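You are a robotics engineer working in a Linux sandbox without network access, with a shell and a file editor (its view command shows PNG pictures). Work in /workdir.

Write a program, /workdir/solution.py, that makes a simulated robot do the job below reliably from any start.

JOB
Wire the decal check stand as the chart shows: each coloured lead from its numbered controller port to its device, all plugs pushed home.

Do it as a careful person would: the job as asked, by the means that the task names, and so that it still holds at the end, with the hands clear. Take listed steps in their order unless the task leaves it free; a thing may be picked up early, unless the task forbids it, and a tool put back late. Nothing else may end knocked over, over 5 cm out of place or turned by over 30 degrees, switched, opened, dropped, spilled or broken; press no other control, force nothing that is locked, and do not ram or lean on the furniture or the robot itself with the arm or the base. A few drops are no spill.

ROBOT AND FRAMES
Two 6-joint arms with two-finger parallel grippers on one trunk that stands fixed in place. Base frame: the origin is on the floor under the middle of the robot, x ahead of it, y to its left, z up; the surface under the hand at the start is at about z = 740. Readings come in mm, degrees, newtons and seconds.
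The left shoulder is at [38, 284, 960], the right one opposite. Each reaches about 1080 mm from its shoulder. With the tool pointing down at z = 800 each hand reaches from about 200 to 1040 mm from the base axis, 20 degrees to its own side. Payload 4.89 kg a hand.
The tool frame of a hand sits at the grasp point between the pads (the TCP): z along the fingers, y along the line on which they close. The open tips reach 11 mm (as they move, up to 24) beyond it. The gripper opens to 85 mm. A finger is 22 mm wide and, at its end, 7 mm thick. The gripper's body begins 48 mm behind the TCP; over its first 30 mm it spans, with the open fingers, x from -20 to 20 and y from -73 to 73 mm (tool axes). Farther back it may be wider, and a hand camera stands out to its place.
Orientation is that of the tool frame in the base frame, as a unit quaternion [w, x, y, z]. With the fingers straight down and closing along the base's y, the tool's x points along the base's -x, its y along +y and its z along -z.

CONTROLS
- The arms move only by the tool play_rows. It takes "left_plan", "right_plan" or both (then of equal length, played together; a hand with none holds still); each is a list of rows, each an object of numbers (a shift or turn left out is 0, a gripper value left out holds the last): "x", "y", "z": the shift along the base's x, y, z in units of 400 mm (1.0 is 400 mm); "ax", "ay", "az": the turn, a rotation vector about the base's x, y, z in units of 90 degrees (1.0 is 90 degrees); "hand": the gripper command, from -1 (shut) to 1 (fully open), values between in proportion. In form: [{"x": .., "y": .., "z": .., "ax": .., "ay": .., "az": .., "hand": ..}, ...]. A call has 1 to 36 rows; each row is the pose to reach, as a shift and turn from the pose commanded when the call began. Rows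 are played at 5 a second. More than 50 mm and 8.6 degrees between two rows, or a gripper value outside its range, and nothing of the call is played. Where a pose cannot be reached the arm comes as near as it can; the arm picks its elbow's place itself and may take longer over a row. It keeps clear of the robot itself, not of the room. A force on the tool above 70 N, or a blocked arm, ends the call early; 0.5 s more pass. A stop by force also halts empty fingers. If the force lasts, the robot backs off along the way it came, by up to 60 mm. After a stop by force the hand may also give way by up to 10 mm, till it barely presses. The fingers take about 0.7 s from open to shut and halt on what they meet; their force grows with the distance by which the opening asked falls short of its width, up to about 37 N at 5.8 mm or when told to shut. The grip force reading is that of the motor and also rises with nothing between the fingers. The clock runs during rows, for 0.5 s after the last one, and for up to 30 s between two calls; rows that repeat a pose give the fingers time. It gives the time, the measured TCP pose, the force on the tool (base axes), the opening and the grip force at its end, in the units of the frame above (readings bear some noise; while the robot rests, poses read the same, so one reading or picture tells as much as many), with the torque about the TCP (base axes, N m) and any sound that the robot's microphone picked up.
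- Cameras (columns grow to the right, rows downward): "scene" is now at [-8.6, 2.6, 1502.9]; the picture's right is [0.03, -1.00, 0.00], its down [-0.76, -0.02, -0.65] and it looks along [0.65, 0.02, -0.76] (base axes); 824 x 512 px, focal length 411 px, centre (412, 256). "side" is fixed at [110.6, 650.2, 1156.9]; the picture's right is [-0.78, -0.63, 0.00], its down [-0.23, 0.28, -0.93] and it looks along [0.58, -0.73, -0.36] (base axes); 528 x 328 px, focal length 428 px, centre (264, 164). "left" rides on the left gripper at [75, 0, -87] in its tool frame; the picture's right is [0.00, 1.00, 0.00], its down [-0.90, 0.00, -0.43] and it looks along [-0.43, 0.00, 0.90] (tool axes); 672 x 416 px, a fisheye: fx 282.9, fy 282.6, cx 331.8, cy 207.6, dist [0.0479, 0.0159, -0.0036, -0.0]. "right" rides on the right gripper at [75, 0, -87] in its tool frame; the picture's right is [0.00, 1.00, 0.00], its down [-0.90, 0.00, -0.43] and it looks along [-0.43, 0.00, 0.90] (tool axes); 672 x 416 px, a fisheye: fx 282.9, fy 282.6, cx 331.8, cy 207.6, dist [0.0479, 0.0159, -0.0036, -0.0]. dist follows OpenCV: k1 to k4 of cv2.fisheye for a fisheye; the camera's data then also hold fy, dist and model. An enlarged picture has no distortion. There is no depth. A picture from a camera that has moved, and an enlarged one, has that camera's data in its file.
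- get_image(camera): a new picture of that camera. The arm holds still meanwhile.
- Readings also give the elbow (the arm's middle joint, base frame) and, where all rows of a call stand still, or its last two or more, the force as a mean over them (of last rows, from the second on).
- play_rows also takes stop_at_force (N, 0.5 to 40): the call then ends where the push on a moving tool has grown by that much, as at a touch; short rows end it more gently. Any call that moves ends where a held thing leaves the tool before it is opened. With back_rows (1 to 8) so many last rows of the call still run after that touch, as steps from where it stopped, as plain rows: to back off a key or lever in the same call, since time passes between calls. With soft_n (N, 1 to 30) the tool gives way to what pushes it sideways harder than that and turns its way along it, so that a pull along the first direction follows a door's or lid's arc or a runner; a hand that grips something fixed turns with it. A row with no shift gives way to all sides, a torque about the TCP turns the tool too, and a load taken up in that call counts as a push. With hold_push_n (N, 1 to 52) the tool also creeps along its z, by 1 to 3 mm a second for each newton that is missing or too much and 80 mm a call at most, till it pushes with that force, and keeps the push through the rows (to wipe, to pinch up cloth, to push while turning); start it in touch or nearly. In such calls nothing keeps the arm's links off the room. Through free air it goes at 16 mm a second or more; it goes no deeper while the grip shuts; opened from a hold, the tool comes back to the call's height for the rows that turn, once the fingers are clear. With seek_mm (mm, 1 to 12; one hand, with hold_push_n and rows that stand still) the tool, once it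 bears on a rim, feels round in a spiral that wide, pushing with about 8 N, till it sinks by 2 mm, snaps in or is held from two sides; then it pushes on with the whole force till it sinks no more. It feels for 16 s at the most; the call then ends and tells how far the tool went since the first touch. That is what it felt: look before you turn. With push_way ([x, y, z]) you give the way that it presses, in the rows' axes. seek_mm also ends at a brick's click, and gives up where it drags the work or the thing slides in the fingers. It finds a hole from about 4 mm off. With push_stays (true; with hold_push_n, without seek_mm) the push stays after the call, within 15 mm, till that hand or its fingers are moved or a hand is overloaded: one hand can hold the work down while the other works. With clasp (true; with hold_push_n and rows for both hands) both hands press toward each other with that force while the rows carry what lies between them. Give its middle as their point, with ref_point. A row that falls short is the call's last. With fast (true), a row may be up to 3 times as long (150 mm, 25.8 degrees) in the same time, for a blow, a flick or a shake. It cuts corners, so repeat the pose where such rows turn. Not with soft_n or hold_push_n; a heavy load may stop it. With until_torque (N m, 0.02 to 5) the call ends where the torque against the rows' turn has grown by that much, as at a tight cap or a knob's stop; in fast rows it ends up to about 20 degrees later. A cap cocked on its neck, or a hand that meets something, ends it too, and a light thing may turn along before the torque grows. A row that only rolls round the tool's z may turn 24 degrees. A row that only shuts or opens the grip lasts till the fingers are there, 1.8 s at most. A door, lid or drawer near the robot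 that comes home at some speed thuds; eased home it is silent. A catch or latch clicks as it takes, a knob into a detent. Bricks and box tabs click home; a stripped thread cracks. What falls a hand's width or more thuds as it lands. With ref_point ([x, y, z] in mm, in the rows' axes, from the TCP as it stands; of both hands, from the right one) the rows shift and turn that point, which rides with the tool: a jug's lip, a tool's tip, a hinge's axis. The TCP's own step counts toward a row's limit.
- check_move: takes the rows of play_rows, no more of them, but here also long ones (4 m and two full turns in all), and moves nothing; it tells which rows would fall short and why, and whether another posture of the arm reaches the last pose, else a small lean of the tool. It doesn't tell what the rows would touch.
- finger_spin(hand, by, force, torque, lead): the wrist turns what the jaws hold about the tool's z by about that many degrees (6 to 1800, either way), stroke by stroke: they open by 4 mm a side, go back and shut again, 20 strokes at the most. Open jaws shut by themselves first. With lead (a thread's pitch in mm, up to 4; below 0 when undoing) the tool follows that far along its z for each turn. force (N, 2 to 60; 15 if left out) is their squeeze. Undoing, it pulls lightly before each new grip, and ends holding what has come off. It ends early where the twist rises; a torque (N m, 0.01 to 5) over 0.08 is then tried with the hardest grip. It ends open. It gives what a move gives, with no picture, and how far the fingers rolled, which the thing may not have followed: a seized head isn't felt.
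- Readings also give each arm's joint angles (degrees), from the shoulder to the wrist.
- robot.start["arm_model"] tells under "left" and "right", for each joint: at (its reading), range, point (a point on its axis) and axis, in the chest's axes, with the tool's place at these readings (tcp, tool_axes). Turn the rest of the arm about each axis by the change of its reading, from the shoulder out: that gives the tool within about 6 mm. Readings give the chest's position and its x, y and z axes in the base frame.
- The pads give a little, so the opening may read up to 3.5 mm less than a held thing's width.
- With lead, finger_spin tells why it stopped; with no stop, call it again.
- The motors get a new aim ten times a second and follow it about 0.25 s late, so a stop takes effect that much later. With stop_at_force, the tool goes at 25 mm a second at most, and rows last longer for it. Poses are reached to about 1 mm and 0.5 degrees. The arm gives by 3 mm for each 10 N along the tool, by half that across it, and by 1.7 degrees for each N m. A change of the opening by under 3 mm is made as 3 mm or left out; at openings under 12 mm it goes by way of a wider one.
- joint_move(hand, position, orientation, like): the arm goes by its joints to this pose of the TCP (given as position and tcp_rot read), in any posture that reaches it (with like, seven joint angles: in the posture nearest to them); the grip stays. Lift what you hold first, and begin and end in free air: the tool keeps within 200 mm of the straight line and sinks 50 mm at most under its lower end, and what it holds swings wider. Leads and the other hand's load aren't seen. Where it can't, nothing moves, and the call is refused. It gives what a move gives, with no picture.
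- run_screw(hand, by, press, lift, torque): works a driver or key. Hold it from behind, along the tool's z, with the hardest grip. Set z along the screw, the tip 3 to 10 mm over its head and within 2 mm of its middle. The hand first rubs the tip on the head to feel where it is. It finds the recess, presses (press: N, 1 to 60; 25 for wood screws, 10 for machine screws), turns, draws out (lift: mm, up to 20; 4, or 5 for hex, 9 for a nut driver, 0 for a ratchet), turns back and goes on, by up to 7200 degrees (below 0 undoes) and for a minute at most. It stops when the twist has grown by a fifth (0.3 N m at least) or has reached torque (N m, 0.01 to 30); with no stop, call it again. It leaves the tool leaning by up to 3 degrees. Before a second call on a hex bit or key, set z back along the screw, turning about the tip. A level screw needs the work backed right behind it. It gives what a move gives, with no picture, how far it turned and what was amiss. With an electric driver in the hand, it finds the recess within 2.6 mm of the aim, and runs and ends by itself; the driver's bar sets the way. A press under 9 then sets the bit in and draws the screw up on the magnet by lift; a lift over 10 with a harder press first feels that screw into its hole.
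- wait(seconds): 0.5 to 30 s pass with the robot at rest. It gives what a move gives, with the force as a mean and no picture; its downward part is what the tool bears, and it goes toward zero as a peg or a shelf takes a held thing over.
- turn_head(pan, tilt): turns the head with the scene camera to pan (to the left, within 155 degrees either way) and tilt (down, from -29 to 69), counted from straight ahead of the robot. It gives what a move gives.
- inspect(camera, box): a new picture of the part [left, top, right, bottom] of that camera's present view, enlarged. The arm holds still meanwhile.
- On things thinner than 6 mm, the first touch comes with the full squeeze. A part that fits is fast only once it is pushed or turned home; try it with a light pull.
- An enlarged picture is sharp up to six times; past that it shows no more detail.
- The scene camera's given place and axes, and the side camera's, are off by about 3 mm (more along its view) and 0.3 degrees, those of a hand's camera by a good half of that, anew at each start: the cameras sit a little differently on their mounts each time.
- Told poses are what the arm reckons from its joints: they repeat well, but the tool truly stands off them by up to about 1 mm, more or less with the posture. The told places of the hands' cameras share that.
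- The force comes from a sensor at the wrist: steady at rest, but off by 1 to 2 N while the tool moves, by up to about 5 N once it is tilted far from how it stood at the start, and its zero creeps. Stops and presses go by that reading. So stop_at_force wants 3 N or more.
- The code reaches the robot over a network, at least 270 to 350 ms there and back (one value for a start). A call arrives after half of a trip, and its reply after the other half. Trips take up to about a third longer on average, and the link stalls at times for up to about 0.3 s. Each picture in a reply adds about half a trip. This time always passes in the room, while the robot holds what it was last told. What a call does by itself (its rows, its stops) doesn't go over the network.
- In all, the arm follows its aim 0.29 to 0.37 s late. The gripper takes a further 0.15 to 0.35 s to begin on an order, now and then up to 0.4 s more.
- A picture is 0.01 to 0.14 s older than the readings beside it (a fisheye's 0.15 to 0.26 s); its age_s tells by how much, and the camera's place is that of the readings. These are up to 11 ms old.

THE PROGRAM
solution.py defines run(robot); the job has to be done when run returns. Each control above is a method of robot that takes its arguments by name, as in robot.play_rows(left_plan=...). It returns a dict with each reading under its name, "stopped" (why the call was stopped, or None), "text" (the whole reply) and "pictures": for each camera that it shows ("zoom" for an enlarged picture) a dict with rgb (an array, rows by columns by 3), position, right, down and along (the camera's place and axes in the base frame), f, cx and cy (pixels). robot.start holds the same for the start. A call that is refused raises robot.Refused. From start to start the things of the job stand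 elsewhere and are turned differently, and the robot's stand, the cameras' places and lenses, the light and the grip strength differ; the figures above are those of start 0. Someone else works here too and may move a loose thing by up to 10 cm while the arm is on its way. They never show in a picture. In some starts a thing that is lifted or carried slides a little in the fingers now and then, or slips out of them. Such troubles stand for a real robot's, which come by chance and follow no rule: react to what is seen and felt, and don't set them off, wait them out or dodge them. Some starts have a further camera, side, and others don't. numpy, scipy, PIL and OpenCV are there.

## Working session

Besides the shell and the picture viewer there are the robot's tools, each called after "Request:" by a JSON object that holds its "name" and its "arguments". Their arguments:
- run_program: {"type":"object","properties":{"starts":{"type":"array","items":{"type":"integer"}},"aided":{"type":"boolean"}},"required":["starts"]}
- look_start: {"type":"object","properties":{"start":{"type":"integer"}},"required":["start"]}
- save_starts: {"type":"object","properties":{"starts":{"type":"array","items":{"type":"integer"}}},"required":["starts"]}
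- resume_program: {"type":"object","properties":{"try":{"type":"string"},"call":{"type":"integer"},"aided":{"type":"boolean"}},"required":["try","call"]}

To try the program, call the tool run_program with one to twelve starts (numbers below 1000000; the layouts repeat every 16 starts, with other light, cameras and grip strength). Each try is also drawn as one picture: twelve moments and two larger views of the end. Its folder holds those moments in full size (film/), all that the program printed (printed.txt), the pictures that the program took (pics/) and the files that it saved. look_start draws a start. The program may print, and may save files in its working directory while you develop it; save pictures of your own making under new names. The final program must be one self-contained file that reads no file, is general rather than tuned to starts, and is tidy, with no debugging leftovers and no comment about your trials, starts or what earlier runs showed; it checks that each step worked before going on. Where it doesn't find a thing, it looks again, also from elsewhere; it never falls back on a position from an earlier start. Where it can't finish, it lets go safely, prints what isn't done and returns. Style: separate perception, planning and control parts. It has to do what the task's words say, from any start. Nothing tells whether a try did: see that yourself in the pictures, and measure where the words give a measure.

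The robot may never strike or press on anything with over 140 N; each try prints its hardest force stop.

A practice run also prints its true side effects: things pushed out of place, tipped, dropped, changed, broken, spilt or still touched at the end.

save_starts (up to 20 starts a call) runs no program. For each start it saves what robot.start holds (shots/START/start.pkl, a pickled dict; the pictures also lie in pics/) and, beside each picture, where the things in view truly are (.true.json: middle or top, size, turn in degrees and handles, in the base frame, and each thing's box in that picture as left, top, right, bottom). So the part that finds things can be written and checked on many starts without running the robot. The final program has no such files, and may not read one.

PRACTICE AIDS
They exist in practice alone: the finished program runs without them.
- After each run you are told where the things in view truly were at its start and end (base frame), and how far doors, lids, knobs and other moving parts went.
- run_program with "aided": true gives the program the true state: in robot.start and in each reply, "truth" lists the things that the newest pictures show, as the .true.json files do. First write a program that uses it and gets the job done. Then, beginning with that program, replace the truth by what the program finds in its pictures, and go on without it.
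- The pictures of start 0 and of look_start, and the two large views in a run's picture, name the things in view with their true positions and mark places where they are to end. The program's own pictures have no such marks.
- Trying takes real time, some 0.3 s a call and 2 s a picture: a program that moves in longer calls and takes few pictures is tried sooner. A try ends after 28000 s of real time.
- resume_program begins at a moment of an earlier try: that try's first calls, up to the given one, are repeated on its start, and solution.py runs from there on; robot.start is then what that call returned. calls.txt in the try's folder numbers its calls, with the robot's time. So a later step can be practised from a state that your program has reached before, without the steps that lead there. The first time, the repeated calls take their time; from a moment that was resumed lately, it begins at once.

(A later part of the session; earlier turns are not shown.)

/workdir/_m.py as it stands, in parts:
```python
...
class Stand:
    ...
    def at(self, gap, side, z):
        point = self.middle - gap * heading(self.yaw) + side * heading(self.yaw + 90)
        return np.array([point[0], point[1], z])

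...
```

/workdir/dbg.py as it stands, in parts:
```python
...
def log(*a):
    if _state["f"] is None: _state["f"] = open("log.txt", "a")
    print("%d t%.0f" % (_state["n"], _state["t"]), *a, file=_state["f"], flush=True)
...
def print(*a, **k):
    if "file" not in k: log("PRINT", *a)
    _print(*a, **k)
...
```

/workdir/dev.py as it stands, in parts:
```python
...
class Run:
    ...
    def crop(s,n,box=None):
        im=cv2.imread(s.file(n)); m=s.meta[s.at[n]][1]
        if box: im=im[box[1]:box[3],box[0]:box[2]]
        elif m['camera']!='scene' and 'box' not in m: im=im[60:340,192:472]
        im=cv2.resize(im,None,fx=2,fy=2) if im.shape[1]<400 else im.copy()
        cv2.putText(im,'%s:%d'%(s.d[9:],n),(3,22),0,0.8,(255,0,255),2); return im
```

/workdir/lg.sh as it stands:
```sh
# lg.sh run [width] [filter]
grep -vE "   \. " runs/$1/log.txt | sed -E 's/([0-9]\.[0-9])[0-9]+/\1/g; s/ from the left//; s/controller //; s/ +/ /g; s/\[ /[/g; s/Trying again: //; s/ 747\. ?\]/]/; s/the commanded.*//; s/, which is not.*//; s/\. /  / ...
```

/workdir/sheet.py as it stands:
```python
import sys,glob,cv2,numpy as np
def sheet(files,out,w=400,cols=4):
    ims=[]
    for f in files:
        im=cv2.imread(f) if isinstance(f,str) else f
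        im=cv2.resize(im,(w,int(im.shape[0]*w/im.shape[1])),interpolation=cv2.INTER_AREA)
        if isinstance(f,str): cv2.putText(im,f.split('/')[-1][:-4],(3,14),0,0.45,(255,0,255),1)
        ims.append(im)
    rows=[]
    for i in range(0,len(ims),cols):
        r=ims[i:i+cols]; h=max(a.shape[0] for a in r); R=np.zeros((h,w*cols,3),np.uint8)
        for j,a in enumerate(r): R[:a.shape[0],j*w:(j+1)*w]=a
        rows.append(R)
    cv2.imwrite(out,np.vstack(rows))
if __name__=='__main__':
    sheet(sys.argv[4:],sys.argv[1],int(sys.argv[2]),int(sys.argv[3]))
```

Request:
{"name": "run_program", "arguments": {"starts": [141,157,165,148,140,143,144,136,137,129,130,131]}}

```text
start 141: the program ran to its end; ended at 1045 s after 344 calls; force stops 0; side effects: none; picture: runs/015_start141/film.png
truly, at the start (base frame, mm): yellow lead middle [620.0, -68.0, 743.0]; yellow plug middle [748.0, -104.0, 747.0], turned -117.0 degrees; yellow plug middle [725.0, -149.0, 747.0], turned -117.0 degrees; white lead middle [558.0, 89.0, 743.0]; white plug middle [677.0, 143.0, 747.0], turned -76.0 degrees; white plug middle [689.0, 95.0, 747.0], turned -76.0 degrees; blue lead middle [548.0, -73.0, 743.0]; blue plug middle [677.0, -47.0, 747.0], turned -90.0 degrees; blue plug middle [676.0, -97.0, 747.0], turned -87.0 degrees; orange lead middle [631.0, -540.0, 743.0]; orange plug middle [732.0, -456.0, 747.0], turned -62.0 degrees; orange plug middle [756.0, -501.0, 747.0], turned -62.0 degrees; green lead middle [649.0, -275.0, 743.0]; green plug middle [765.0, -209.0, 747.0], turned -71.0 degrees; green plug middle [781.0, -256.0, 747.0], turned -71.0 degrees; red lead middle [606.0, -366.0, 743.0]
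truly, at the end (base frame, mm): yellow lead middle [724.0, 47.0, 770.0]; yellow plug middle [821.0, 215.0, 770.0], turned -89.0 degrees; yellow plug middle [821.0, -70.0, 770.0], turned -90.0 degrees; white lead middle [718.0, 2.0, 760.0]; white plug middle [819.0, 120.0, 770.0], turned -89.0 degrees; white plug middle [819.0, -150.0, 770.0], turned -90.0 degrees; blue lead middle [715.0, -46.0, 779.0]; blue plug middle [819.0, 25.0, 770.0], turned -90.0 degrees; blue plug middle [819.0, -110.0, 770.0], turned -90.0 degrees; orange lead middle [697.0, -279.0, 754.0]; orange plug middle [819.0, -190.0, 770.0], turned -90.0 degrees; orange plug middle [819.0, -365.0, 770.0], turned -90.0 degrees; green lead middle [704.0, -346.0, 754.0]; green plug middle [821.0, -230.0, 770.0], turned -90.0 degrees; green plug middle [821.0, -460.0, 770.0], turned -90.0 degrees; red lead middle [715.0, -411.0, 753.0]
Trying again: the orange plug didn't go into device 4 from the left.
All leads are plugged in.

start 157: the program ran to its end; ended at 924 s after 304 calls; force stops 0; side effects: none; picture: runs/015_start157/film.png
truly, at the start (base frame, mm): yellow lead middle [620.0, -68.0, 743.0]; yellow plug middle [748.0, -105.0, 747.0], turned -117.0 degrees; yellow plug middle [725.0, -149.0, 747.0], turned -117.0 degrees; white lead middle [558.0, 89.0, 743.0]; white plug middle [677.0, 143.0, 747.0], turned -76.0 degrees; white plug middle [689.0, 95.0, 747.0], turned -76.0 degrees; blue lead middle [548.0, -73.0, 743.0]; blue plug middle [677.0, -47.0, 747.0], turned -90.0 degrees; blue plug middle [676.0, -97.0, 747.0], turned -87.0 degrees; orange lead middle [631.0, -540.0, 743.0]; orange plug middle [732.0, -456.0, 747.0], turned -62.0 degrees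; orange plug middle [756.0, -501.0, 747.0], turned -62.0 degrees; green lead middle [649.0, -275.0, 743.0]; green plug middle [765.0, -209.0, 747.0], turned -71.0 degrees; green plug middle [781.0, -256.0, 747.0], turned -71.0 degrees; red lead middle [606.0, -366.0, 743.0]
truly, at the end (base frame, mm): yellow lead middle [740.0, 75.0, 761.0]; yellow plug middle [821.0, -70.0, 770.0], turned -90.0 degrees; yellow plug middle [821.0, 215.0, 770.0], turned -90.0 degrees; white lead middle [709.0, -13.0, 752.0]; white plug middle [819.0, 119.0, 770.0], turned -87.0 degrees; white plug middle [819.0, -149.0, 770.0], turned -92.0 degrees; blue lead middle [695.0, -33.0, 753.0]; blue plug middle [819.0, 25.0, 770.0], turned -90.0 degrees; blue plug middle [819.0, -110.0, 770.0], turned -90.0 degrees; orange lead middle [697.0, -277.0, 754.0]; orange plug middle [819.0, -190.0, 770.0], turned -90.0 degrees; orange plug middle [819.0, -365.0, 770.0], turned -90.0 degrees; green lead middle [704.0, -345.0, 754.0]; green plug middle [821.0, -230.0, 770.0], turned -90.0 degrees; green plug middle [821.0, -460.0, 770.0], turned -90.0 degrees; red lead middle [715.0, -412.0, 753.0]
Trying again: the fingers stopped at 7.9 mm, which is not what they were to take.
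All leads are plugged in.

start 165: the program ran to its end; ended at 900 s after 296 calls; force stops 0; side effects: none; picture: runs/015_start165/film.png
truly, at the start (base frame, mm): yellow lead middle [635.0, -47.0, 744.0]; yellow plug middle [747.0, 8.0, 747.0], turned -83.0 degrees; yellow plug middle [775.0, -37.0, 747.0], turned -76.0 degrees; white lead middle [573.0, 148.0, 742.0]; white plug middle [699.0, 184.0, 747.0], turned -85.0 degrees; white plug middle [704.0, 134.0, 747.0], turned -85.0 degrees; blue lead middle [688.0, 221.0, 746.0]; blue plug middle [811.0, 176.0, 747.0], turned -127.0 degrees; blue plug middle [781.0, 136.0, 747.0], turned -127.0 degrees; orange lead middle [709.0, -371.0, 743.0]; orange plug middle [836.0, -403.0, 747.0], turned -115.0 degrees; orange plug middle [815.0, -448.0, 747.0], turned -115.0 degrees; green lead middle [653.0, -97.0, 744.0]; green plug middle [785.0, -128.0, 747.0], turned -115.0 degrees; green plug middle [759.0, -172.0, 747.0], turned -106.0 degrees; red lead middle [636.0, -268.0, 743.0]
truly, at the end (base frame, mm): yellow lead middle [767.0, 176.0, 755.0]; yellow plug middle [872.0, 315.0, 770.0], turned -90.0 degrees; yellow plug middle [871.0, 30.0, 770.0], turned -90.0 degrees; white lead middle [760.0, 83.0, 758.0]; white plug middle [869.0, 219.0, 770.0], turned -88.0 degrees; white plug middle [869.0, -50.0, 770.0], turned -91.0 degrees; blue lead middle [746.0, 45.0, 753.0]; blue plug middle [869.0, 124.0, 770.0], turned -89.0 degrees; blue plug middle [869.0, -10.0, 770.0], turned -90.0 degrees; orange lead middle [752.0, -197.0, 754.0]; orange plug middle [869.0, -90.0, 770.0], turned -90.0 degrees; orange plug middle [869.0, -265.0, 770.0], turned -90.0 degrees; green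 lead middle [754.0, -237.0, 755.0]; green plug middle [871.0, -130.0, 770.0], turned -90.0 degrees; green plug middle [871.0, -360.0, 770.0], turned -90.0 degrees; red lead middle [765.0, -312.0, 754.0]
Trying again: the fingers stopped at 19.5 mm, which is not what they were to take.
All leads are plugged in.

start 148: the program ran to its end; ended at 876 s after 300 calls; force stops 0; side effects: none; picture: runs/015_start148/film.png
truly, at the start (base frame, mm): yellow lead middle [670.0, 65.0, 744.0]; yellow plug middle [806.0, 86.0, 747.0], turned -92.0 degrees; yellow plug middle [796.0, 35.0, 747.0], turned -90.0 degrees; white lead middle [694.0, 361.0, 743.0]; white plug middle [823.0, 338.0, 747.0], turned -111.0 degrees; white plug middle [805.0, 291.0, 747.0], turned -111.0 degrees; blue lead middle [633.0, 82.0, 745.0]; blue plug middle [710.0, 176.0, 747.0], turned -60.0 degrees; blue plug middle [762.0, 137.0, 747.0], turned -64.0 degrees; orange lead middle [699.0, -390.0, 743.0]; orange plug middle [809.0, -319.0, 747.0], turned -68.0 degrees; orange plug middle [828.0, -366.0, 747.0], turned -68.0 degrees; green lead middle [697.0, -133.0, 743.0]; green plug middle [812.0, -66.0, 747.0], turned -70.0 degrees; green plug middle [829.0, -113.0, 747.0], turned -70.0 degrees; red lead middle [692.0, -258.0, 743.0]
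truly, at the end (base frame, mm): yellow lead middle [767.0, 227.0, 756.0]; yellow plug middle [872.0, 365.0, 770.0], turned -90.0 degrees; yellow plug middle [871.0, 80.0, 770.0], turned -90.0 degrees; white lead middle [761.0, 132.0, 755.0]; white plug middle [869.0, 270.0, 770.0], turned -89.0 degrees; white plug middle [869.0, 0.0, 770.0], turned -90.0 degrees; blue lead middle [746.0, 120.0, 751.0]; blue plug middle [869.0, 175.0, 770.0], turned -90.0 degrees; blue plug middle [869.0, 40.0, 770.0], turned -90.0 degrees; orange lead middle [747.0, -127.0, 754.0]; orange plug middle [869.0, -40.0, 770.0], turned -90.0 degrees; orange plug middle [869.0, -215.0, 770.0], turned -90.0 degrees; green lead middle [754.0, -195.0, 753.0]; green plug middle [871.0, -80.0, 770.0], turned -90.0 degrees; green plug middle [871.0, -310.0, 770.0], turned -90.0 degrees; red lead middle [765.0, -262.0, 753.0]
All leads are plugged in.

start 140: the program ran to its end; ended at 1054 s after 337 calls; force stops 0; side effects: none; picture: runs/015_start140/film.png
truly, at the start (base frame, mm): yellow lead middle [562.0, 140.0, 744.0]; yellow plug middle [698.0, 122.0, 747.0], turned -101.0 degrees; yellow plug middle [678.0, 89.0, 747.0], turned -100.0 degrees; white lead middle [554.0, 349.0, 743.0]; white plug middle [677.0, 395.0, 747.0], turned -81.0 degrees; white plug middle [685.0, 346.0, 747.0], turned -81.0 degrees; blue lead middle [542.0, 170.0, 744.0]; blue plug middle [637.0, 243.0, 747.0], turned -71.0 degrees; blue plug middle [674.0, 216.0, 747.0], turned -64.0 degrees; orange lead middle [458.0, -221.0, 740.0]; orange plug middle [587.0, -215.0, 747.0], turned -99.0 degrees; orange plug middle [584.0, -263.0, 747.0], turned -98.0 degrees; green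 lead middle [586.0, -37.0, 743.0]; green plug middle [719.0, -45.0, 747.0], turned -104.0 degrees; green plug middle [707.0, -94.0, 747.0], turned -104.0 degrees; red lead middle [601.0, -222.0, 743.0]
truly, at the end (base frame, mm): yellow lead middle [667.0, 277.0, 755.0]; yellow plug middle [771.0, 415.0, 770.0], turned -90.0 degrees; yellow plug middle [771.0, 130.0, 770.0], turned -90.0 degrees; white lead middle [661.0, 184.0, 754.0]; white plug middle [769.0, 320.0, 770.0], turned -90.0 degrees; white plug middle [769.0, 50.0, 770.0], turned -90.0 degrees; blue lead middle [645.0, 154.0, 751.0]; blue plug middle [769.0, 225.0, 770.0], turned -90.0 degrees; blue plug middle [769.0, 90.0, 770.0], turned -90.0 degrees; orange lead middle [647.0, -77.0, 754.0]; orange plug middle [769.0, 10.0, 770.0], turned -90.0 degrees; orange plug middle [769.0, -165.0, 770.0], turned -90.0 degrees; green lead middle [654.0, -147.0, 754.0]; green plug middle [771.0, -30.0, 770.0], turned -90.0 degrees; green plug middle [771.0, -260.0, 770.0], turned -90.0 degrees; red lead middle [665.0, -212.0, 753.0]
All leads are plugged in.

start 143: the program ran to its end; ended at 867 s after 289 calls; force stops 0; side effects: none; picture: runs/015_start143/film.png
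truly, at the start (base frame, mm): yellow lead middle [388.0, 28.0, 743.0]; yellow plug middle [516.0, -16.0, 747.0], turned -120.0 degrees; yellow plug middle [486.0, -58.0, 747.0], turned -118.0 degrees; white lead middle [333.0, 145.0, 743.0]; white plug middle [449.0, 206.0, 747.0], turned -73.0 degrees; white plug middle [463.0, 158.0, 747.0], turned -73.0 degrees; blue lead middle [325.0, 24.0, 744.0]; blue plug middle [430.0, 102.0, 747.0], turned -65.0 degrees; blue plug middle [452.0, 57.0, 747.0], turned -65.0 degrees; orange lead middle [324.0, -480.0, 743.0]; orange plug middle [429.0, -403.0, 747.0], turned -65.0 degrees; orange plug middle [451.0, -448.0, 747.0], turned -65.0 degrees; green lead middle [339.0, -192.0, 743.0]; green plug middle [465.0, -146.0, 747.0], turned -81.0 degrees; green plug middle [473.0, -195.0, 747.0], turned -81.0 degrees; red lead middle [416.0, -244.0, 743.0]
truly, at the end (base frame, mm): yellow lead middle [465.0, 125.0, 755.0]; yellow plug middle [572.0, 265.0, 770.0], turned -90.0 degrees; yellow plug middle [571.0, -20.0, 770.0], turned -91.0 degrees; white lead middle [460.0, 33.0, 755.0]; white plug middle [569.0, 169.0, 770.0], turned -89.0 degrees; white plug middle [569.0, -100.0, 770.0], turned -92.0 degrees; blue lead middle [445.0, 19.0, 751.0]; blue plug middle [569.0, 75.0, 769.0], turned -91.0 degrees; blue plug middle [569.0, -59.0, 770.0], turned -93.0 degrees; orange lead middle [447.0, -227.0, 754.0]; orange plug middle [569.0, -140.0, 770.0], turned -90.0 degrees; orange plug middle [569.0, -315.0, 770.0], turned -90.0 degrees; green lead middle [454.0, -295.0, 754.0]; green plug middle [571.0, -180.0, 770.0], turned -90.0 degrees; green plug middle [571.0, -410.0, 770.0], turned -90.0 degrees; red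 lead middle [467.0, -369.0, 754.0]
All leads are plugged in.

start 144: the program ran to its end; ended at 1229 s after 394 calls; force stops 0; side effects: none; picture: runs/015_start144/film.png
truly, at the start (base frame, mm): yellow lead middle [592.0, 38.0, 747.0]; yellow plug middle [706.0, 6.0, 748.0], turned 84.0 degrees; yellow plug middle [718.0, -19.0, 747.0], turned 62.0 degrees; white lead middle [573.0, 343.0, 743.0]; white plug middle [699.0, 309.0, 747.0], turned -116.0 degrees; white plug middle [677.0, 264.0, 747.0], turned -116.0 degrees; blue lead middle [554.0, 45.0, 743.0]; blue plug middle [672.0, 107.0, 747.0], turned -70.0 degrees; blue plug middle [679.0, 65.0, 747.0], turned -72.0 degrees; orange lead middle [546.0, -325.0, 744.0]; orange plug middle [672.0, -339.0, 747.0], turned -105.0 degrees; orange plug middle [665.0, -388.0, 747.0], turned -107.0 degrees; green lead middle [584.0, -217.0, 743.0]; green plug middle [700.0, -150.0, 747.0], turned -70.0 degrees; green plug middle [716.0, -197.0, 747.0], turned -71.0 degrees; red lead middle [499.0, -252.0, 744.0]
truly, at the end (base frame, mm): yellow lead middle [664.0, 171.0, 755.0]; yellow plug middle [771.0, 315.0, 770.0], turned -90.0 degrees; yellow plug middle [771.0, 30.0, 770.0], turned -90.0 degrees; white lead middle [661.0, 86.0, 754.0]; white plug middle [769.0, 220.0, 770.0], turned -90.0 degrees; white plug middle [769.0, -49.0, 770.0], turned -92.0 degrees; blue lead middle [645.0, 58.0, 751.0]; blue plug middle [769.0, 125.0, 770.0], turned -90.0 degrees; blue plug middle [769.0, -10.0, 770.0], turned -91.0 degrees; orange lead middle [647.0, -180.0, 754.0]; orange plug middle [769.0, -90.0, 770.0], turned -89.0 degrees; orange plug middle [769.0, -265.0, 770.0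], turned -90.0 degrees; green lead middle [654.0, -246.0, 752.0]; green plug middle [771.0, -130.0, 770.0], turned -90.0 degrees; green plug middle [771.0, -360.0, 770.0], turned -90.0 degrees; red lead middle [691.0, -316.0, 762.0]
Trying again: the yellow plug didn't go into controller port 1.
Trying again: the yellow plug didn't go into controller port 1.
All leads are plugged in.

start 136: the program ran to its end; ended at 1163 s after 369 calls; force stops 0; side effects: none; picture: runs/015_start136/film.png
truly, at the start (base frame, mm): yellow lead middle [665.0, -17.0, 743.0]; yellow plug middle [754.0, 83.0, 747.0], turned -52.0 degrees; yellow plug middle [784.0, 43.0, 747.0], turned -53.0 degrees; white lead middle [617.0, 322.0, 743.0]; white plug middle [734.0, 382.0, 747.0], turned -74.0 degrees; white plug middle [748.0, 334.0, 747.0], turned -74.0 degrees; blue lead middle [638.0, 179.0, 743.0]; blue plug middle [767.0, 205.0, 747.0], turned -89.0 degrees; blue plug middle [767.0, 155.0, 747.0], turned -89.0 degrees; orange lead middle [612.0, -358.0, 743.0]; orange plug middle [717.0, -279.0, 747.0], turned -64.0 degrees; orange plug middle [739.0, -324.0, 747.0], turned -64.0 degrees; green lead middle [629.0, -126.0, 745.0]; green plug middle [719.0, -27.0, 747.0], turned -52.0 degrees; green plug middle [743.0, -60.0, 747.0], turned -50.0 degrees; red lead middle [600.0, -115.0, 744.0]
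truly, at the end (base frame, mm): yellow lead middle [743.0, 278.0, 758.0]; yellow plug middle [821.0, 415.0, 770.0], turned -90.0 degrees; yellow plug middle [821.0, 130.0, 770.0], turned -90.0 degrees; white lead middle [710.0, 186.0, 755.0]; white plug middle [819.0, 320.0, 770.0], turned -90.0 degrees; white plug middle [819.0, 50.0, 770.0], turned -91.0 degrees; blue lead middle [695.0, 162.0, 751.0]; blue plug middle [819.0, 225.0, 770.0], turned -90.0 degrees; blue plug middle [819.0, 90.0, 770.0], turned -90.0 degrees; orange lead middle [697.0, -79.0, 753.0]; orange plug middle [819.0, 10.0, 770.0], turned -90.0 degrees; orange plug middle [819.0, -165.0, 770.0], turned -90.0 degrees; green lead middle [748.0, -139.0, 752.0]; green plug middle [821.0, -260.0, 770.0], turned -90.0 degrees; green plug middle [821.0, -30.0, 770.0], turned -90.0 degrees; red lead middle [727.0, -220.0, 754.0]
Trying again: something lies in the fingers' way.
Trying again: something lies in the fingers' way.
Trying again: something lies in the fingers' way.
All leads are plugged in.

start 137: the program ran to its end; ended at 825 s after 285 calls; force stops 0; side effects: none; picture: runs/015_start137/film.png
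truly, at the start (base frame, mm): yellow lead middle [555.0, -3.0, 743.0]; yellow plug middle [683.0, 36.0, 747.0], turned -84.0 degrees; yellow plug middle [688.0, -14.0, 747.0], turned -84.0 degrees; white lead middle [472.0, 291.0, 742.0]; white plug middle [602.0, 284.0, 747.0], turned -104.0 degrees; white plug middle [590.0, 236.0, 747.0], turned -104.0 degrees; blue lead middle [502.0, 157.0, 743.0]; blue plug middle [632.0, 164.0, 747.0], turned -98.0 degrees; blue plug middle [626.0, 115.0, 747.0], turned -98.0 degrees; orange lead middle [574.0, -315.0, 743.0]; orange plug middle [705.0, -307.0, 747.0], turned -98.0 degrees; orange plug middle [698.0, -357.0, 747.0], turned -98.0 degrees; green lead middle [594.0, -141.0, 743.0]; green plug middle [716.0, -84.0, 747.0], turned -74.0 degrees; green plug middle [727.0, -134.0, 747.0], turned -75.0 degrees; red lead middle [488.0, -132.0, 743.0]
truly, at the end (base frame, mm): yellow lead middle [665.0, 222.0, 755.0]; yellow plug middle [772.0, 365.0, 770.0], turned -90.0 degrees; yellow plug middle [772.0, 80.0, 770.0], turned -90.0 degrees; white lead middle [661.0, 133.0, 755.0]; white plug middle [769.0, 269.0, 770.0], turned -88.0 degrees; white plug middle [769.0, 0.0, 770.0], turned -90.0 degrees; blue lead middle [645.0, 112.0, 752.0]; blue plug middle [769.0, 175.0, 770.0], turned -90.0 degrees; blue plug middle [769.0, 40.0, 770.0], turned -90.0 degrees; orange lead middle [647.0, -129.0, 754.0]; orange plug middle [769.0, -40.0, 770.0], turned -90.0 degrees; orange plug middle [769.0, -215.0, 770.0], turned -90.0 degrees; green lead middle [654.0, -195.0, 752.0]; green plug middle [771.0, -80.0, 770.0], turned -90.0 degrees; green plug middle [771.0, -310.0, 770.0], turned -90.0 degrees; red lead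 middle [665.0, -262.0, 756.0]
All leads are plugged in.

start 129: the program ran to its end; ended at 763 s after 262 calls; force stops 0; side effects: none; picture: runs/015_start129/film.png
truly, at the start (base frame, mm): yellow lead middle [631.0, -179.0, 743.0]; yellow plug middle [752.0, -125.0, 747.0], turned -77.0 degrees; yellow plug middle [764.0, -174.0, 747.0], turned -77.0 degrees; white lead middle [691.0, 211.0, 743.0]; white plug middle [823.0, 215.0, 747.0], turned -99.0 degrees; white plug middle [814.0, 165.0, 747.0], turned -99.0 degrees; blue lead middle [713.0, 91.0, 743.0]; blue plug middle [838.0, 53.0, 747.0], turned -118.0 degrees; blue plug middle [815.0, 9.0, 747.0], turned -118.0 degrees; orange lead middle [670.0, -539.0, 743.0]; orange plug middle [783.0, -472.0, 747.0], turned -70.0 degrees; orange plug middle [800.0, -520.0, 747.0], turned -70.0 degrees; green lead middle [661.0, -283.0, 743.0]; green plug middle [785.0, -236.0, 747.0], turned -80.0 degrees; green plug middle [796.0, -285.0, 747.0], turned -77.0 degrees; red lead middle [576.0, -271.0, 743.0]
truly, at the end (base frame, mm): yellow lead middle [765.0, 72.0, 756.0]; yellow plug middle [871.0, 215.0, 770.0], turned -90.0 degrees; yellow plug middle [871.0, -70.0, 770.0], turned -90.0 degrees; white lead middle [761.0, -18.0, 756.0]; white plug middle [869.0, 119.0, 771.0], turned -88.0 degrees; white plug middle [869.0, -150.0, 770.0], turned -91.0 degrees; blue lead middle [745.0, -34.0, 752.0]; blue plug middle [869.0, 25.0, 770.0], turned -91.0 degrees; blue plug middle [869.0, -110.0, 770.0], turned -90.0 degrees; orange lead middle [747.0, -280.0, 754.0]; orange plug middle [869.0, -190.0, 770.0], turned -89.0 degrees; orange plug middle [869.0, -365.0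, 770.0], turned -90.0 degrees; green lead middle [754.0, -345.0, 752.0]; green plug middle [871.0, -230.0, 770.0], turned -90.0 degrees; green plug middle [871.0, -460.0, 770.0], turned -90.0 degrees; red lead middle [765.0, -412.0, 756.0]
All leads are plugged in.

start 130: the program ran to its end; ended at 746 s after 251 calls; force stops 0; side effects: none; picture: runs/015_start130/film.png
truly, at the start (base frame, mm): yellow lead middle [652.0, -111.0, 743.0]; yellow plug middle [781.0, -77.0, 747.0], turned -86.0 degrees; yellow plug middle [784.0, -127.0, 747.0], turned -86.0 degrees; white lead middle [559.0, 104.0, 740.0]; white plug middle [687.0, 130.0, 747.0], turned -89.0 degrees; white plug middle [688.0, 80.0, 747.0], turned -89.0 degrees; blue lead middle [673.0, 4.0, 743.0]; blue plug middle [795.0, 51.0, 747.0], turned -80.0 degrees; blue plug middle [804.0, 2.0, 747.0], turned -80.0 degrees; orange lead middle [643.0, -556.0, 743.0]; orange plug middle [733.0, -460.0, 747.0], turned -54.0 degrees; orange plug middle [762.0, -501.0, 747.0], turned -54.0 degrees; green lead middle [682.0, -263.0, 743.0]; green plug middle [816.0, -255.0, 747.0], turned -97.0 degrees; green plug middle [809.0, -304.0, 747.0], turned -97.0 degrees; red lead middle [657.0, -437.0, 743.0]
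truly, at the end (base frame, mm): yellow lead middle [765.0, 72.0, 755.0]; yellow plug middle [871.0, 215.0, 770.0], turned -90.0 degrees; yellow plug middle [871.0, -70.0, 770.0], turned -90.0 degrees; white lead middle [761.0, -18.0, 755.0]; white plug middle [869.0, 119.0, 770.0], turned -88.0 degrees; white plug middle [869.0, -150.0, 770.0], turned -90.0 degrees; blue lead middle [745.0, -33.0, 752.0]; blue plug middle [869.0, 25.0, 770.0], turned -90.0 degrees; blue plug middle [869.0, -110.0, 770.0], turned -91.0 degrees; orange lead middle [747.0, -276.0, 753.0]; orange plug middle [869.0, -190.0, 770.0], turned -90.0 degrees; orange plug middle [869.0, -365.0, 770.0], turned -90.0 degrees; green lead middle [754.0, -345.0, 752.0]; green plug middle [871.0, -230.0, 770.0], turned -90.0 degrees; green plug middle [871.0, -460.0, 770.0], turned -90.0 degrees; red lead middle [765.0, -412.0, 755.0]
All leads are plugged in.

start 131: the program ran to its end; ended at 771 s after 274 calls; force stops 0; side effects: none; picture: runs/015_start131/film.png
truly, at the start (base frame, mm): yellow lead middle [635.0, -79.0, 743.0]; yellow plug middle [765.0, -49.0, 747.0], turned -88.0 degrees; yellow plug middle [767.0, -99.0, 747.0], turned -88.0 degrees; white lead middle [568.0, 146.0, 744.0]; white plug middle [677.0, 221.0, 747.0], turned -65.0 degrees; white plug middle [695.0, 175.0, 747.0], turned -68.0 degrees; blue lead middle [661.0, 102.0, 743.0]; blue plug middle [782.0, 59.0, 747.0], turned -119.0 degrees; blue plug middle [761.0, 13.0, 747.0], turned -120.0 degrees; orange lead middle [541.0, -362.0, 742.0]; orange plug middle [672.0, -371.0, 747.0], turned -105.0 degrees; orange plug middle [659.0, -419.0, 747.0], turned -105.0 degrees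; green lead middle [650.0, -164.0, 743.0]; green plug middle [781.0, -134.0, 747.0], turned -88.0 degrees; green plug middle [783.0, -184.0, 747.0], turned -88.0 degrees; red lead middle [599.0, -257.0, 743.0]
truly, at the end (base frame, mm): yellow lead middle [715.0, 122.0, 755.0]; yellow plug middle [822.0, 265.0, 770.0], turned -90.0 degrees; yellow plug middle [821.0, -20.0, 770.0], turned -90.0 degrees; white lead middle [711.0, 34.0, 756.0]; white plug middle [819.0, 170.0, 770.0], turned -90.0 degrees; white plug middle [819.0, -100.0, 770.0], turned -90.0 degrees; blue lead middle [694.0, 9.0, 752.0]; blue plug middle [819.0, 75.0, 770.0], turned -90.0 degrees; blue plug middle [819.0, -60.0, 770.0], turned -90.0 degrees; orange lead middle [697.0, -226.0, 755.0]; orange plug middle [819.0, -140.0, 771.0], turned -91.0 degrees; orange plug middle [819.0, -315.0, 770.0], turned -90.0 degrees; green lead middle [704.0, -296.0, 754.0]; green plug middle [821.0, -180.0, 770.0], turned -90.0 degrees; green plug middle [821.0, -410.0, 770.0], turned -90.0 degrees; red lead middle [715.0, -362.0, 754.0]
All leads are plugged in.
```

```bash
cd /workdir; rm -rf src_v4; cp -r src src_v4; grep -c "heard: pop" runs/015*/log.txt | tr '\n' ' '; for s in 141 144 136; do bash lg.sh 015_start$s 230 'DRAW|PRINT|SHIFT|caught|False'; done; python3 - <<'E'
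from dev import *
import subprocess
def steps(d,lo,hi):
    return [int(l.split()[0]) for l in open('runs/%s/log.txt'%d) if ' STEP ' in l and lo<=int(l.split()[0])<=hi]
for d in ('015_start141','015_start136','015_start144','015_start157'): print(d,steps(d,0,999))
E
```

```text
runs/015_start129/log.txt:0 runs/015_start130/log.txt:0 runs/015_start131/log.txt:0 runs/015_start136/log.txt:0 runs/015_start137/log.txt:0 runs/015_start140/log.txt:0 runs/015_start141/log.txt:0 runs/015_start143/log.txt:0 runs/015_start144/log.txt:0 runs/015_start148/log.txt:0 runs/015_start157/log.txt:0 runs/015_start165/log.txt:0 obwy 129 orange device 4 [718.9 -544.1] -60 0.7|131 close 0 0.9|grasp True 0.0|width 13.9|h 0.1 -3.0|h 0.1 1.0|push False -2.1 -9|h 0.2 1.0|push False -2.6 -1|h 0.2 -1.0|h 0.2 1.0|push False -1.7 -8|h 0.1 0.0|push False -2.3 -1|15
y 251 yellow port 1 [658.6 -168.5] -75 0.7|DRAW 13 [642.9 -93.9 764.8] [-102.8 -354.9 0 ] 5.6|width 2.4|slid [0 0 0.] 2.4|
y 262 yellow port 1 [603.2 -475.5] -18 0.8|DRAW 31 [633.4 -201.4 764.8] [-92.7 -67.3 0 ] 2.1|width 3.1|slid [0 0 0.] 3.1|
y 285 yellow device 1 [638.2 -162.6] 24 0.4|287 close 0 0.6|grasp False 4.2|SHIFT 0 -20 [-18 -17.4 0 ] 0.0 0.3|width 13.7|slid [0 0 0.] 13.7|
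y 297 yellow device 1 [620.8 -178.6] 24 0.8|299 close 3 0.8|grasp True 0.0|width 13.7|h 0.1 1.0|h 0.1 -1.0|push True -0.7 -4|check red device 6 0.8 -1.5|check green device 5 0.7 -1.0|check orange device 4 0.9 -1.0|check red port 6

bwyor 109 yellow port 1 [708.6 -43.] 3 0.8 REST [-88 -104 0.] -14.2|111 close 0 0.9|grasp False 3.8|SHIFT nudge 43 [-47.9 -2.5 -0 ] 0.0 2.2|width 0.0|slid [0 0 0.] 0.0|
bwyor 119 yellow port 1 [665.7 -44.7] 12 0.8 REST [-56 -104 0.] -13.0|121 close 0 0.8|grasp False 2.8|SHIFT 0 -29 [22.1 -11.7 0 ] 0.0 0.9|width 8.4|slid [0 0 0.] 8.4|
yor 196 yellow device 1 [704.7 -23.9] -3 0.5|198 close 0 0.6|grasp False 4.1|SHIFT 9 -62 [-69.8 4.9 0 ] 0.7 1.6|width 3.1|slid [0 0 0.] 3.1|
yor 222 yellow port 1 [593 -88.] -105 0.6|224 close 9 0.7|grasp True 0.8|width 14.0|h 0.1 -10.0|h 0.1 1.0|push False -2.8 -3|h 0.1 1.0|push False -2.6 -2|h 0.1 -2.0|h 0.1 0.0|push False -2.5 -1|h 0.1 1.0|push False -2.4 -2|248 PRI
yor 252 yellow port 1 [600.2 -76.2] -114 0.6|254 close 9 0.7|grasp True 0.9|width 14.0|h 0.1 12.0|h 0.1 -15.0|push False -15.9 3|h 0.1 1.0|h 0.1 -5.0|push False -14.3 -1|272 PRINT the yellow plug didn't go into port 1.|
yor 276 yellow port 1 [605.8 -57.9] -102 0.5|278 close 0 0.8|grasp False 6.2|SHIFT nudge 45 [10 47 0.] 0.0 2.6|width 0.0|slid [0 0 0.] 0.0|
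r 331 red device 6 [586.5 -34.8] 81 0.6|DRAW 40 [502.8 -205.7 764.8] [-8 -285.3 0 ] 1.7|width 3.1|slid [0 0 0.] 2.4|
r 356 red port 6 [592.4 -261.5] 69 0.6|358 close 0 0.7|grasp True 0.7|width 14.0|h 0.1 1.0|h 0.1 2.0|push True 1.7 -6|check red device 6 0.7 -1.5|check green device 5 0.6 -1.0|check orange device 4 0.9 -1.0|check red port 6 0.8 -1

gobwy 87 green device 5 [747.1 -33.3] 72 0.6|DRAW 0 [745.8 -37.4 765.5] [-202 447.5 0 ] 2.9|width 13.6|slid [-71 157.1 -14.1] 13.6|
bwy 188 blue port 2 [775 155.3] 42 0.7|190 close 3 0.8|grasp True 0.1|193 PRINT something lies in the fingers' way.|
bwy 197 blue device 3 [752 180.4] 45 0.7|199 close 0 0.8|grasp True 0.0|202 PRINT something lies in the fingers' way.|
bwy 206 blue port 2 [777.3 154.6] 45 0.8|208 close 3 0.8|grasp True 0.0|211 PRINT something lies in the fingers' way.|
bwy 240 blue port 2 [816.5 160.7] 15 0.7|242 close 0 0.8|grasp False 6.6|SHIFT 9 -62 [-59.3 -9.4 0 ] 0.6 1.1|width 3.6|slid [0 0 0.] 3.6|
y 292 yellow port 1 [719.8 37.5] 39 0.8|DRAW 43 [586.9 -104.3 764.8] [-24.7 -225.6 0 ] 1.4|width 3.2|slid [0 0 0.] 3.2|
y 316 yellow device 1 [507.9 -47.8] 177 0.8|318 close -3 0.8|grasp True 0.0|width 13.6|h 0.2 -2.0|h 0.2 3.0|push True -1.3 -7|check red device 6 0.7 0.5|check green device 5 0.6 -0.5|check orange device 4 0.9 -0.5|check red port 6

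015_start141 [15, 26, 37, 48, 59, 73, 87, 101, 115, 129, 159, 173, 184, 195, 209, 223, 237, 251, 262, 271, 285, 297]
015_start136 [15, 26, 37, 48, 59, 73, 87, 99, 113, 127, 141, 155, 166, 177, 188, 197, 206, 215, 229, 240, 250, 264, 278, 292, 302, 316]
015_start144 [15, 26, 37, 48, 59, 70, 81, 95, 109, 119, 129, 140, 154, 168, 182, 196, 208, 222, 252, 276, 288, 303, 317, 331, 342, 356]
015_start157 [15, 26, 37, 48, 59, 73, 87, 101, 115, 129, 143, 154, 165, 179, 193, 207, 221, 231, 245, 254, 266]
```

```bash
cd /workdir && grep -E "^(19[1-3]|20[0-2]|209|21[01]|21[89]|220) " runs/015_start136/log.txt | cut -c1-130; echo; sed -n '/^135 /,/^156 /p' runs/015_start141/log.txt | cut -c1-175; echo;  sed -n '/^228 /,/^246 /p' runs/015_start144/log.txt | cut -c1-175; python3 - <<'E'
from dev import *
ims=[]
for d,lo,hi in (('015_start141',130,152),('015_start144',223,270)):
    r=Run(d)
    ims+=[r.crop(n) for n in r.at if lo<=n<=hi and r.meta[r.at[n]][1]['camera']!='scene']
sheet(ims,'v/a.png',320,6)
E
```

```text
191 t593   . 7 ([772.3, 151.3, 801.7], [0.9, -0.1, -0.3], 28.4)
192 t596   . 11 ([772.1, 151.1, 772.0], [0.9, 0.3, 0.6], 28.4) stopped in row 11 (left hand): the force on the tool changed by as 
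193 t598   . 6 ([772.2, 150.9, 772.0], [1.2, 0.3, 1.1], 28.4) stopped in row 4 (left hand): the force on the tool changed by as mu
193 t598 PRINT Trying again: something lies in the fingers' way.
200 t621   . 7 ([747.7, 177.5, 800.9], [0.7, 0.1, -0.4], 30.0)
201 t624   . 11 ([748.0, 177.4, 771.9], [0.2, 0.6, 0.1], 30.4) stopped in row 11 (left hand): the force on the tool changed by as 
202 t626   . 6 ([748.0, 177.3, 771.9], [0.5, 0.4, 0.3], 30.4) stopped in row 3 (left hand): the force on the tool changed by as mu
202 t626 PRINT Trying again: something lies in the fingers' way.
209 t649   . 7 ([773.1, 151.6, 801.1], [0.6, 0.3, -0.6], 30.0)
210 t652   . 11 ([772.8, 151.6, 771.4], [1.3, -0.3, 0.2], 30.4) stopped in row 11 (left hand): the force on the tool changed by as
211 t654   . 5 ([772.9, 151.5, 771.4], [1.4, -0.2, -0.1], 30.4) stopped in row 3 (left hand): the force on the tool changed by as 
211 t654 PRINT Trying again: something lies in the fingers' way.
218 t678   . 7 ([747.1, 178.9, 801.4], [0.6, -0.6, 0.1], 30.0)
219 t681   . 11 ([747.5, 178.7, 765.5], [0.0, -0.4, -1.1], 30.0)
220 t683   . 4 ([747.5, 178.6, 765.6], [0.2, -0.5, -0.3], 18.0)
220 t683 width 18.0

135 t395   . 18 ([798.4, -364.1, 787.1], [-0.1, -0.6, 0.2], 13.9)
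136 t395 held [ 9.7  0.7 -0.5] 0.19 -3.0
137 t398   . 4 ([811.6, -365.2, 787.2], [-0.4, -0.3, 0.2], 13.9)
138 t405   . 10 ([824.0, -364.6, 789.3], [-1.8, -0.4, 0.4], 13.9) the right tool went since the first touch: [7.5, -0.3, 2.6] stopped in row 10 (right hand): it sank and bears
139 t405 held [-0.  -0.2  0. ] 0.19 1.0
139 t405 push False -2.1 -9
140 t407   . 2 ([821.8, -364.1, 788.0], [-0.2, -0.5, -0.2], 13.9)
141 t410   . 10 ([822.5, -364.3, 788.1], [-27.4, -2.4, 5.7], 13.9)
142 t412   . 3 ([821.9, -363.9, 788.2], [-1.1, 2.1, -2.4], 13.9)
143 t412 held [-0.  0. -0.] 0.2 1.0
143 t412 push False -2.6 -1
144 t415   . 5 ([807.0, -365.9, 789.1], [0.2, -0.3, 0.5], 13.9)
145 t415 held [ 0.   0.5 -0. ] 0.2 -1.0
146 t417   . 3 ([811.3, -366.0, 788.5], [-0.3, -0.1, 0.3], 13.9)
147 t424   . 10 ([823.8, -364.5, 789.3], [-1.2, -0.4, 0.3], 13.9) the right tool went since the first touch: [8.5, 1.1, 1.8] stopped in row 10 (right hand): it sank and bears 
148 t424 held [-0.5 -0.5  0. ] 0.2 1.0
148 t424 push False -1.7 -8
149 t427   . 2 ([822.0, -364.5, 788.1], [-1.9, 0.0, 1.1], 13.9)
150 t430   . 10 ([823.1, -364.4, 788.5], [-26.1, -2.4, 7.6], 13.9)
151 t431   . 3 ([822.6, -364.4, 788.3], [0.2, 2.3, -4.3], 13.9)
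152 t431 held [ 0.5  0.2 -0. ] 0.19 0.0
152 t431 push False -2.3 -1
153 t434   . 5 ([806.5, -365.6, 788.3], [0.5, -0.7, 0.8], 13.9)
154 t446   . 16 ([719.8, -539.8, 791.8], [0.4, -0.4, 0.4], 13.9)
155 t449   . 8 ([719.1, -539.9, 767.7], [-0.1, -0.3, 0.5], 13.9)
155 t449 PRINT Trying again: the orange plug didn't go into device 4 from the left.
156 t450   . 4 ([719.5, -539.6, 766.8], [0.1, -0.2, 0.7], 24.4)

228 t702   . 20 ([748.2, 30.8, 791.1], [0.2, 0.3, 0.0], 14.0)
229 t702 held [ 5.2 -0.2 -0.3] 0.15 -10.0
230 t705   . 3 ([754.0, 30.3, 790.3], [-0.2, 0.5, -1.1], 14.0)
231 t710   . 10 ([768.9, 30.0, 790.7], [-1.9, 0.5, -0.3], 14.0) the left tool went since the first touch: [5.7, -0.3, 1.1] stopped in row 10 (left hand): it sank and bears aga
232 t710 held [ 0.2  0.5 -0.1] 0.13 1.0
232 t710 push False -2.8 -3
233 t712   . 2 ([769.0, 30.0, 790.8], [-0.1, 0.4, -0.5], 14.0)
234 t715   . 10 ([769.5, 29.7, 791.1], [-27.5, 4.6, 3.8], 14.0)
235 t717   . 3 ([768.9, 30.1, 790.4], [0.8, -2.4, -2.9], 14.0)
236 t717 held [-0.5 -0.2  0.1] 0.15 1.0
236 t717 push False -2.6 -2
237 t720   . 6 ([749.0, 32.8, 790.9], [0.1, 0.5, -1.0], 14.0)
238 t720 held [ 0.2  0.2 -0. ] 0.15 -2.0
239 t723   . 3 ([753.8, 32.4, 790.5], [-0.3, 0.4, -1.1], 14.0)
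240 t727   . 10 ([768.1, 30.3, 790.2], [-2.4, 0.9, -0.4], 14.0) the left tool went since the first touch: [9.5, -1.0, -0.9] stopped in row 10 (left hand): it sank and bears ag
241 t727 held [-0.  0.  0.] 0.14 0.0
241 t727 push False -2.5 -1
242 t729   . 2 ([768.7, 30.2, 790.8], [-1.1, 0.9, -1.1], 14.0)
243 t732   . 10 ([769.3, 29.7, 791.1], [-28.1, 4.7, 3.1], 14.0)
244 t734   . 3 ([768.8, 30.0, 790.7], [0.0, -3.8, -3.5], 14.0)
245 t734 held [-0.2 -0.   0.1] 0.15 1.0
245 t734 push False -2.4 -2
246 t737   . 6 ([748.6, 32.1, 791.7], [0.4, 0.4, -1.1], 14.0)
```

View /workdir/v/a.png

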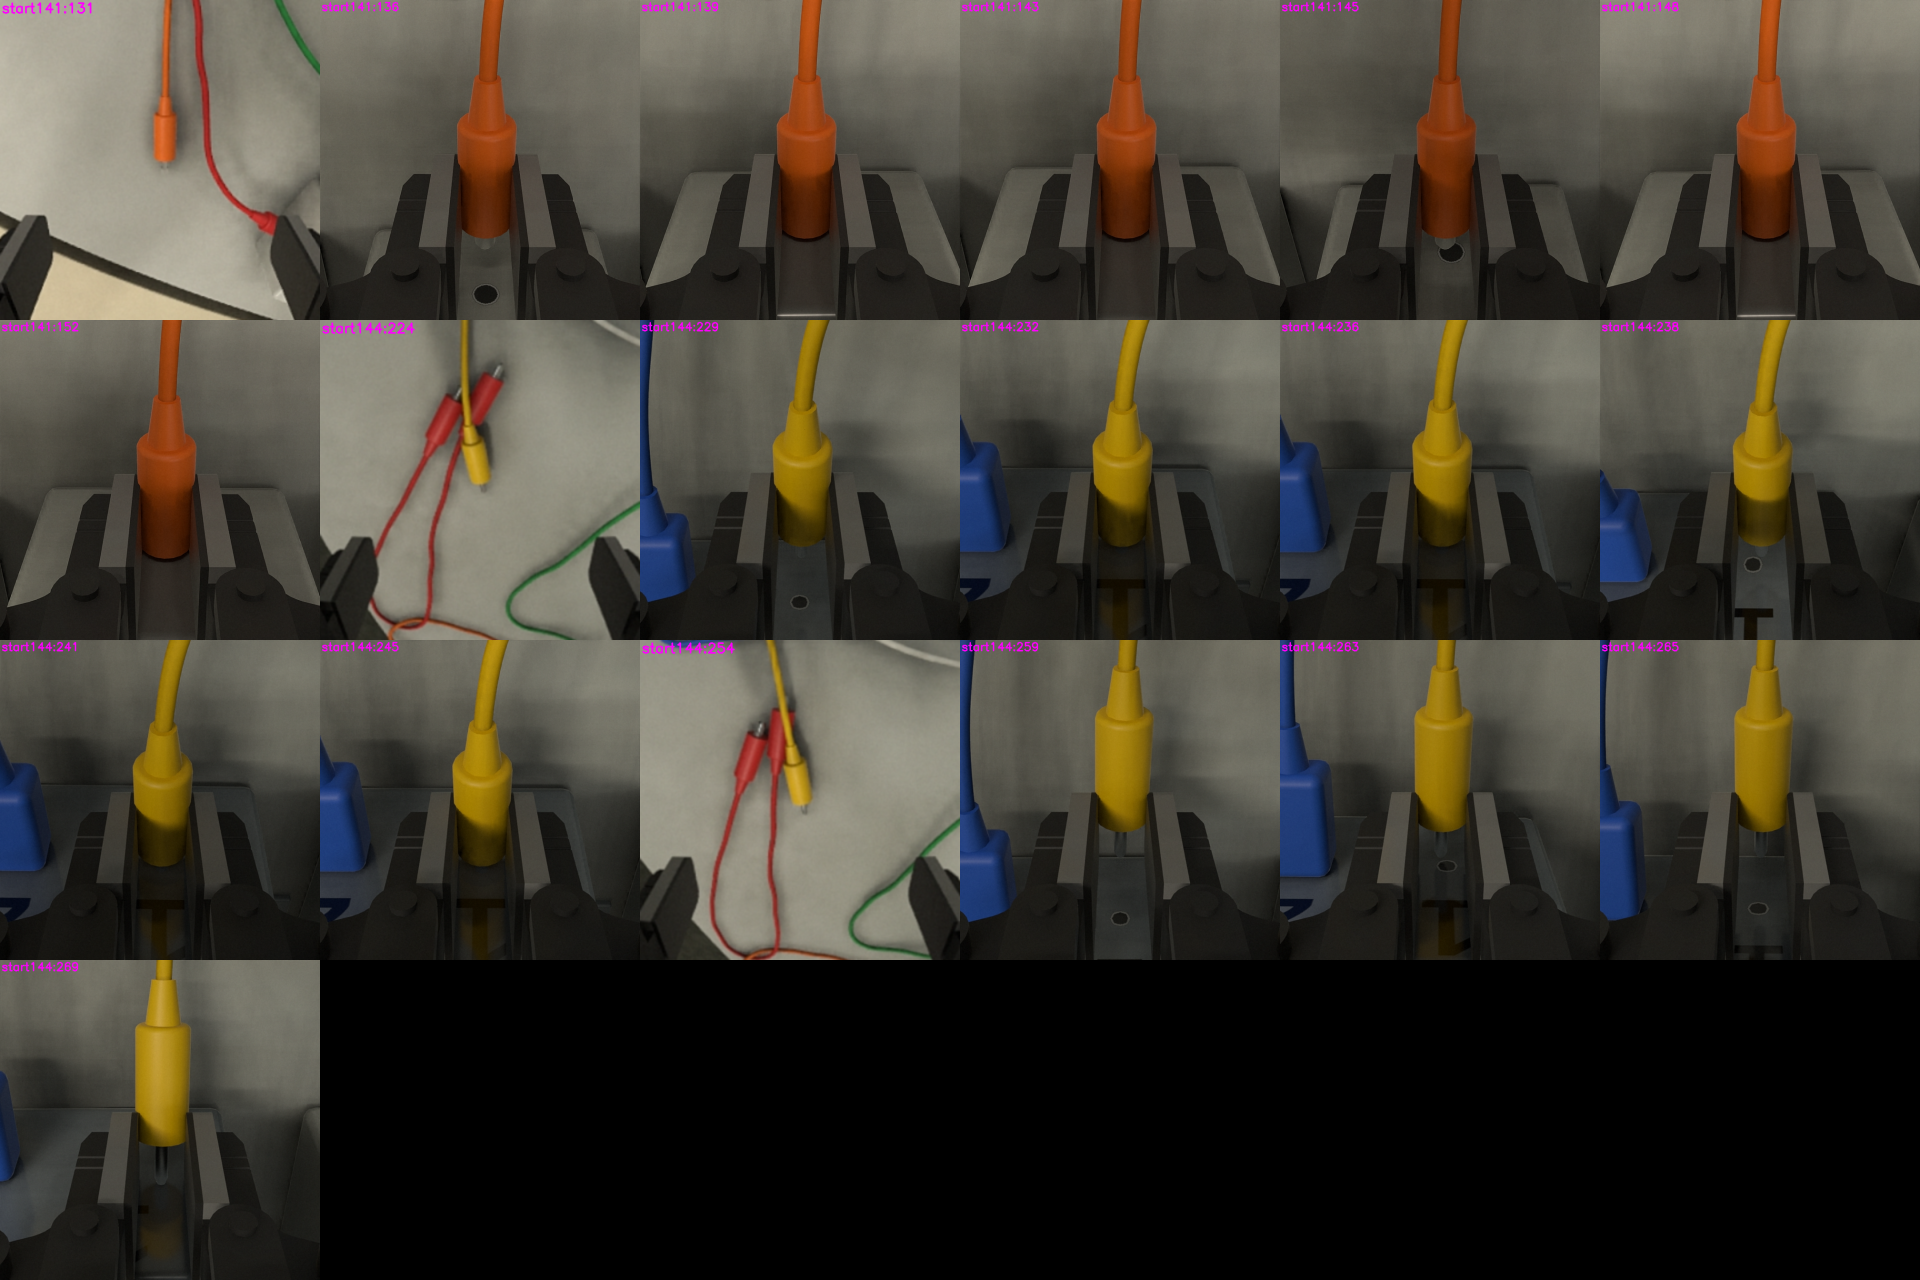

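```bash
cd /workdir && sed -n '189,197p' runs/015_start136/calls.txt | cut -c1-260; cat > solution.py <<'E'
import numpy as np
def run(robot):
    r=robot.start
    print(r['text'][:1500])
    robot.get_image(camera='left')
    robot.inspect(camera='left',box=[230,150,440,330])
    o=robot.get_image(camera='scene')['pictures']['scene']
    q=np.array([o['right'],o['down'],o['along']])@(np.array([772,151,770.])-o['position']); u,v=q[:2]/q[2]*o['f']+[o['cx'],o['cy']]
    robot.inspect(camera='scene',box=[int(u-60),int(v-55),int(u+60),int(v+25)])
    for k in range(8):
        r=robot.play_rows(left_plan=[{'z':-0.8/400}]*4)
        print(r['left_position'],r['left_contact_force'],r['left_torque'],r['left_gripper_width'],r['stopped'])
    robot.inspect(camera='left',box=[230,150,440,330])
    robot.inspect(camera='scene',box=[int(u-60),int(v-55),int(u+60),int(v+25)])
E
```

```text
189 589.6 s play_rows
190 589.9 s get_image
191 593.4 s play_rows
192 596.3 s play_rows
193 598.0 s play_rows
194 600.2 s play_rows
195 607.4 s play_rows
196 611.1 s play_rows
197 611.5 s inspect
```

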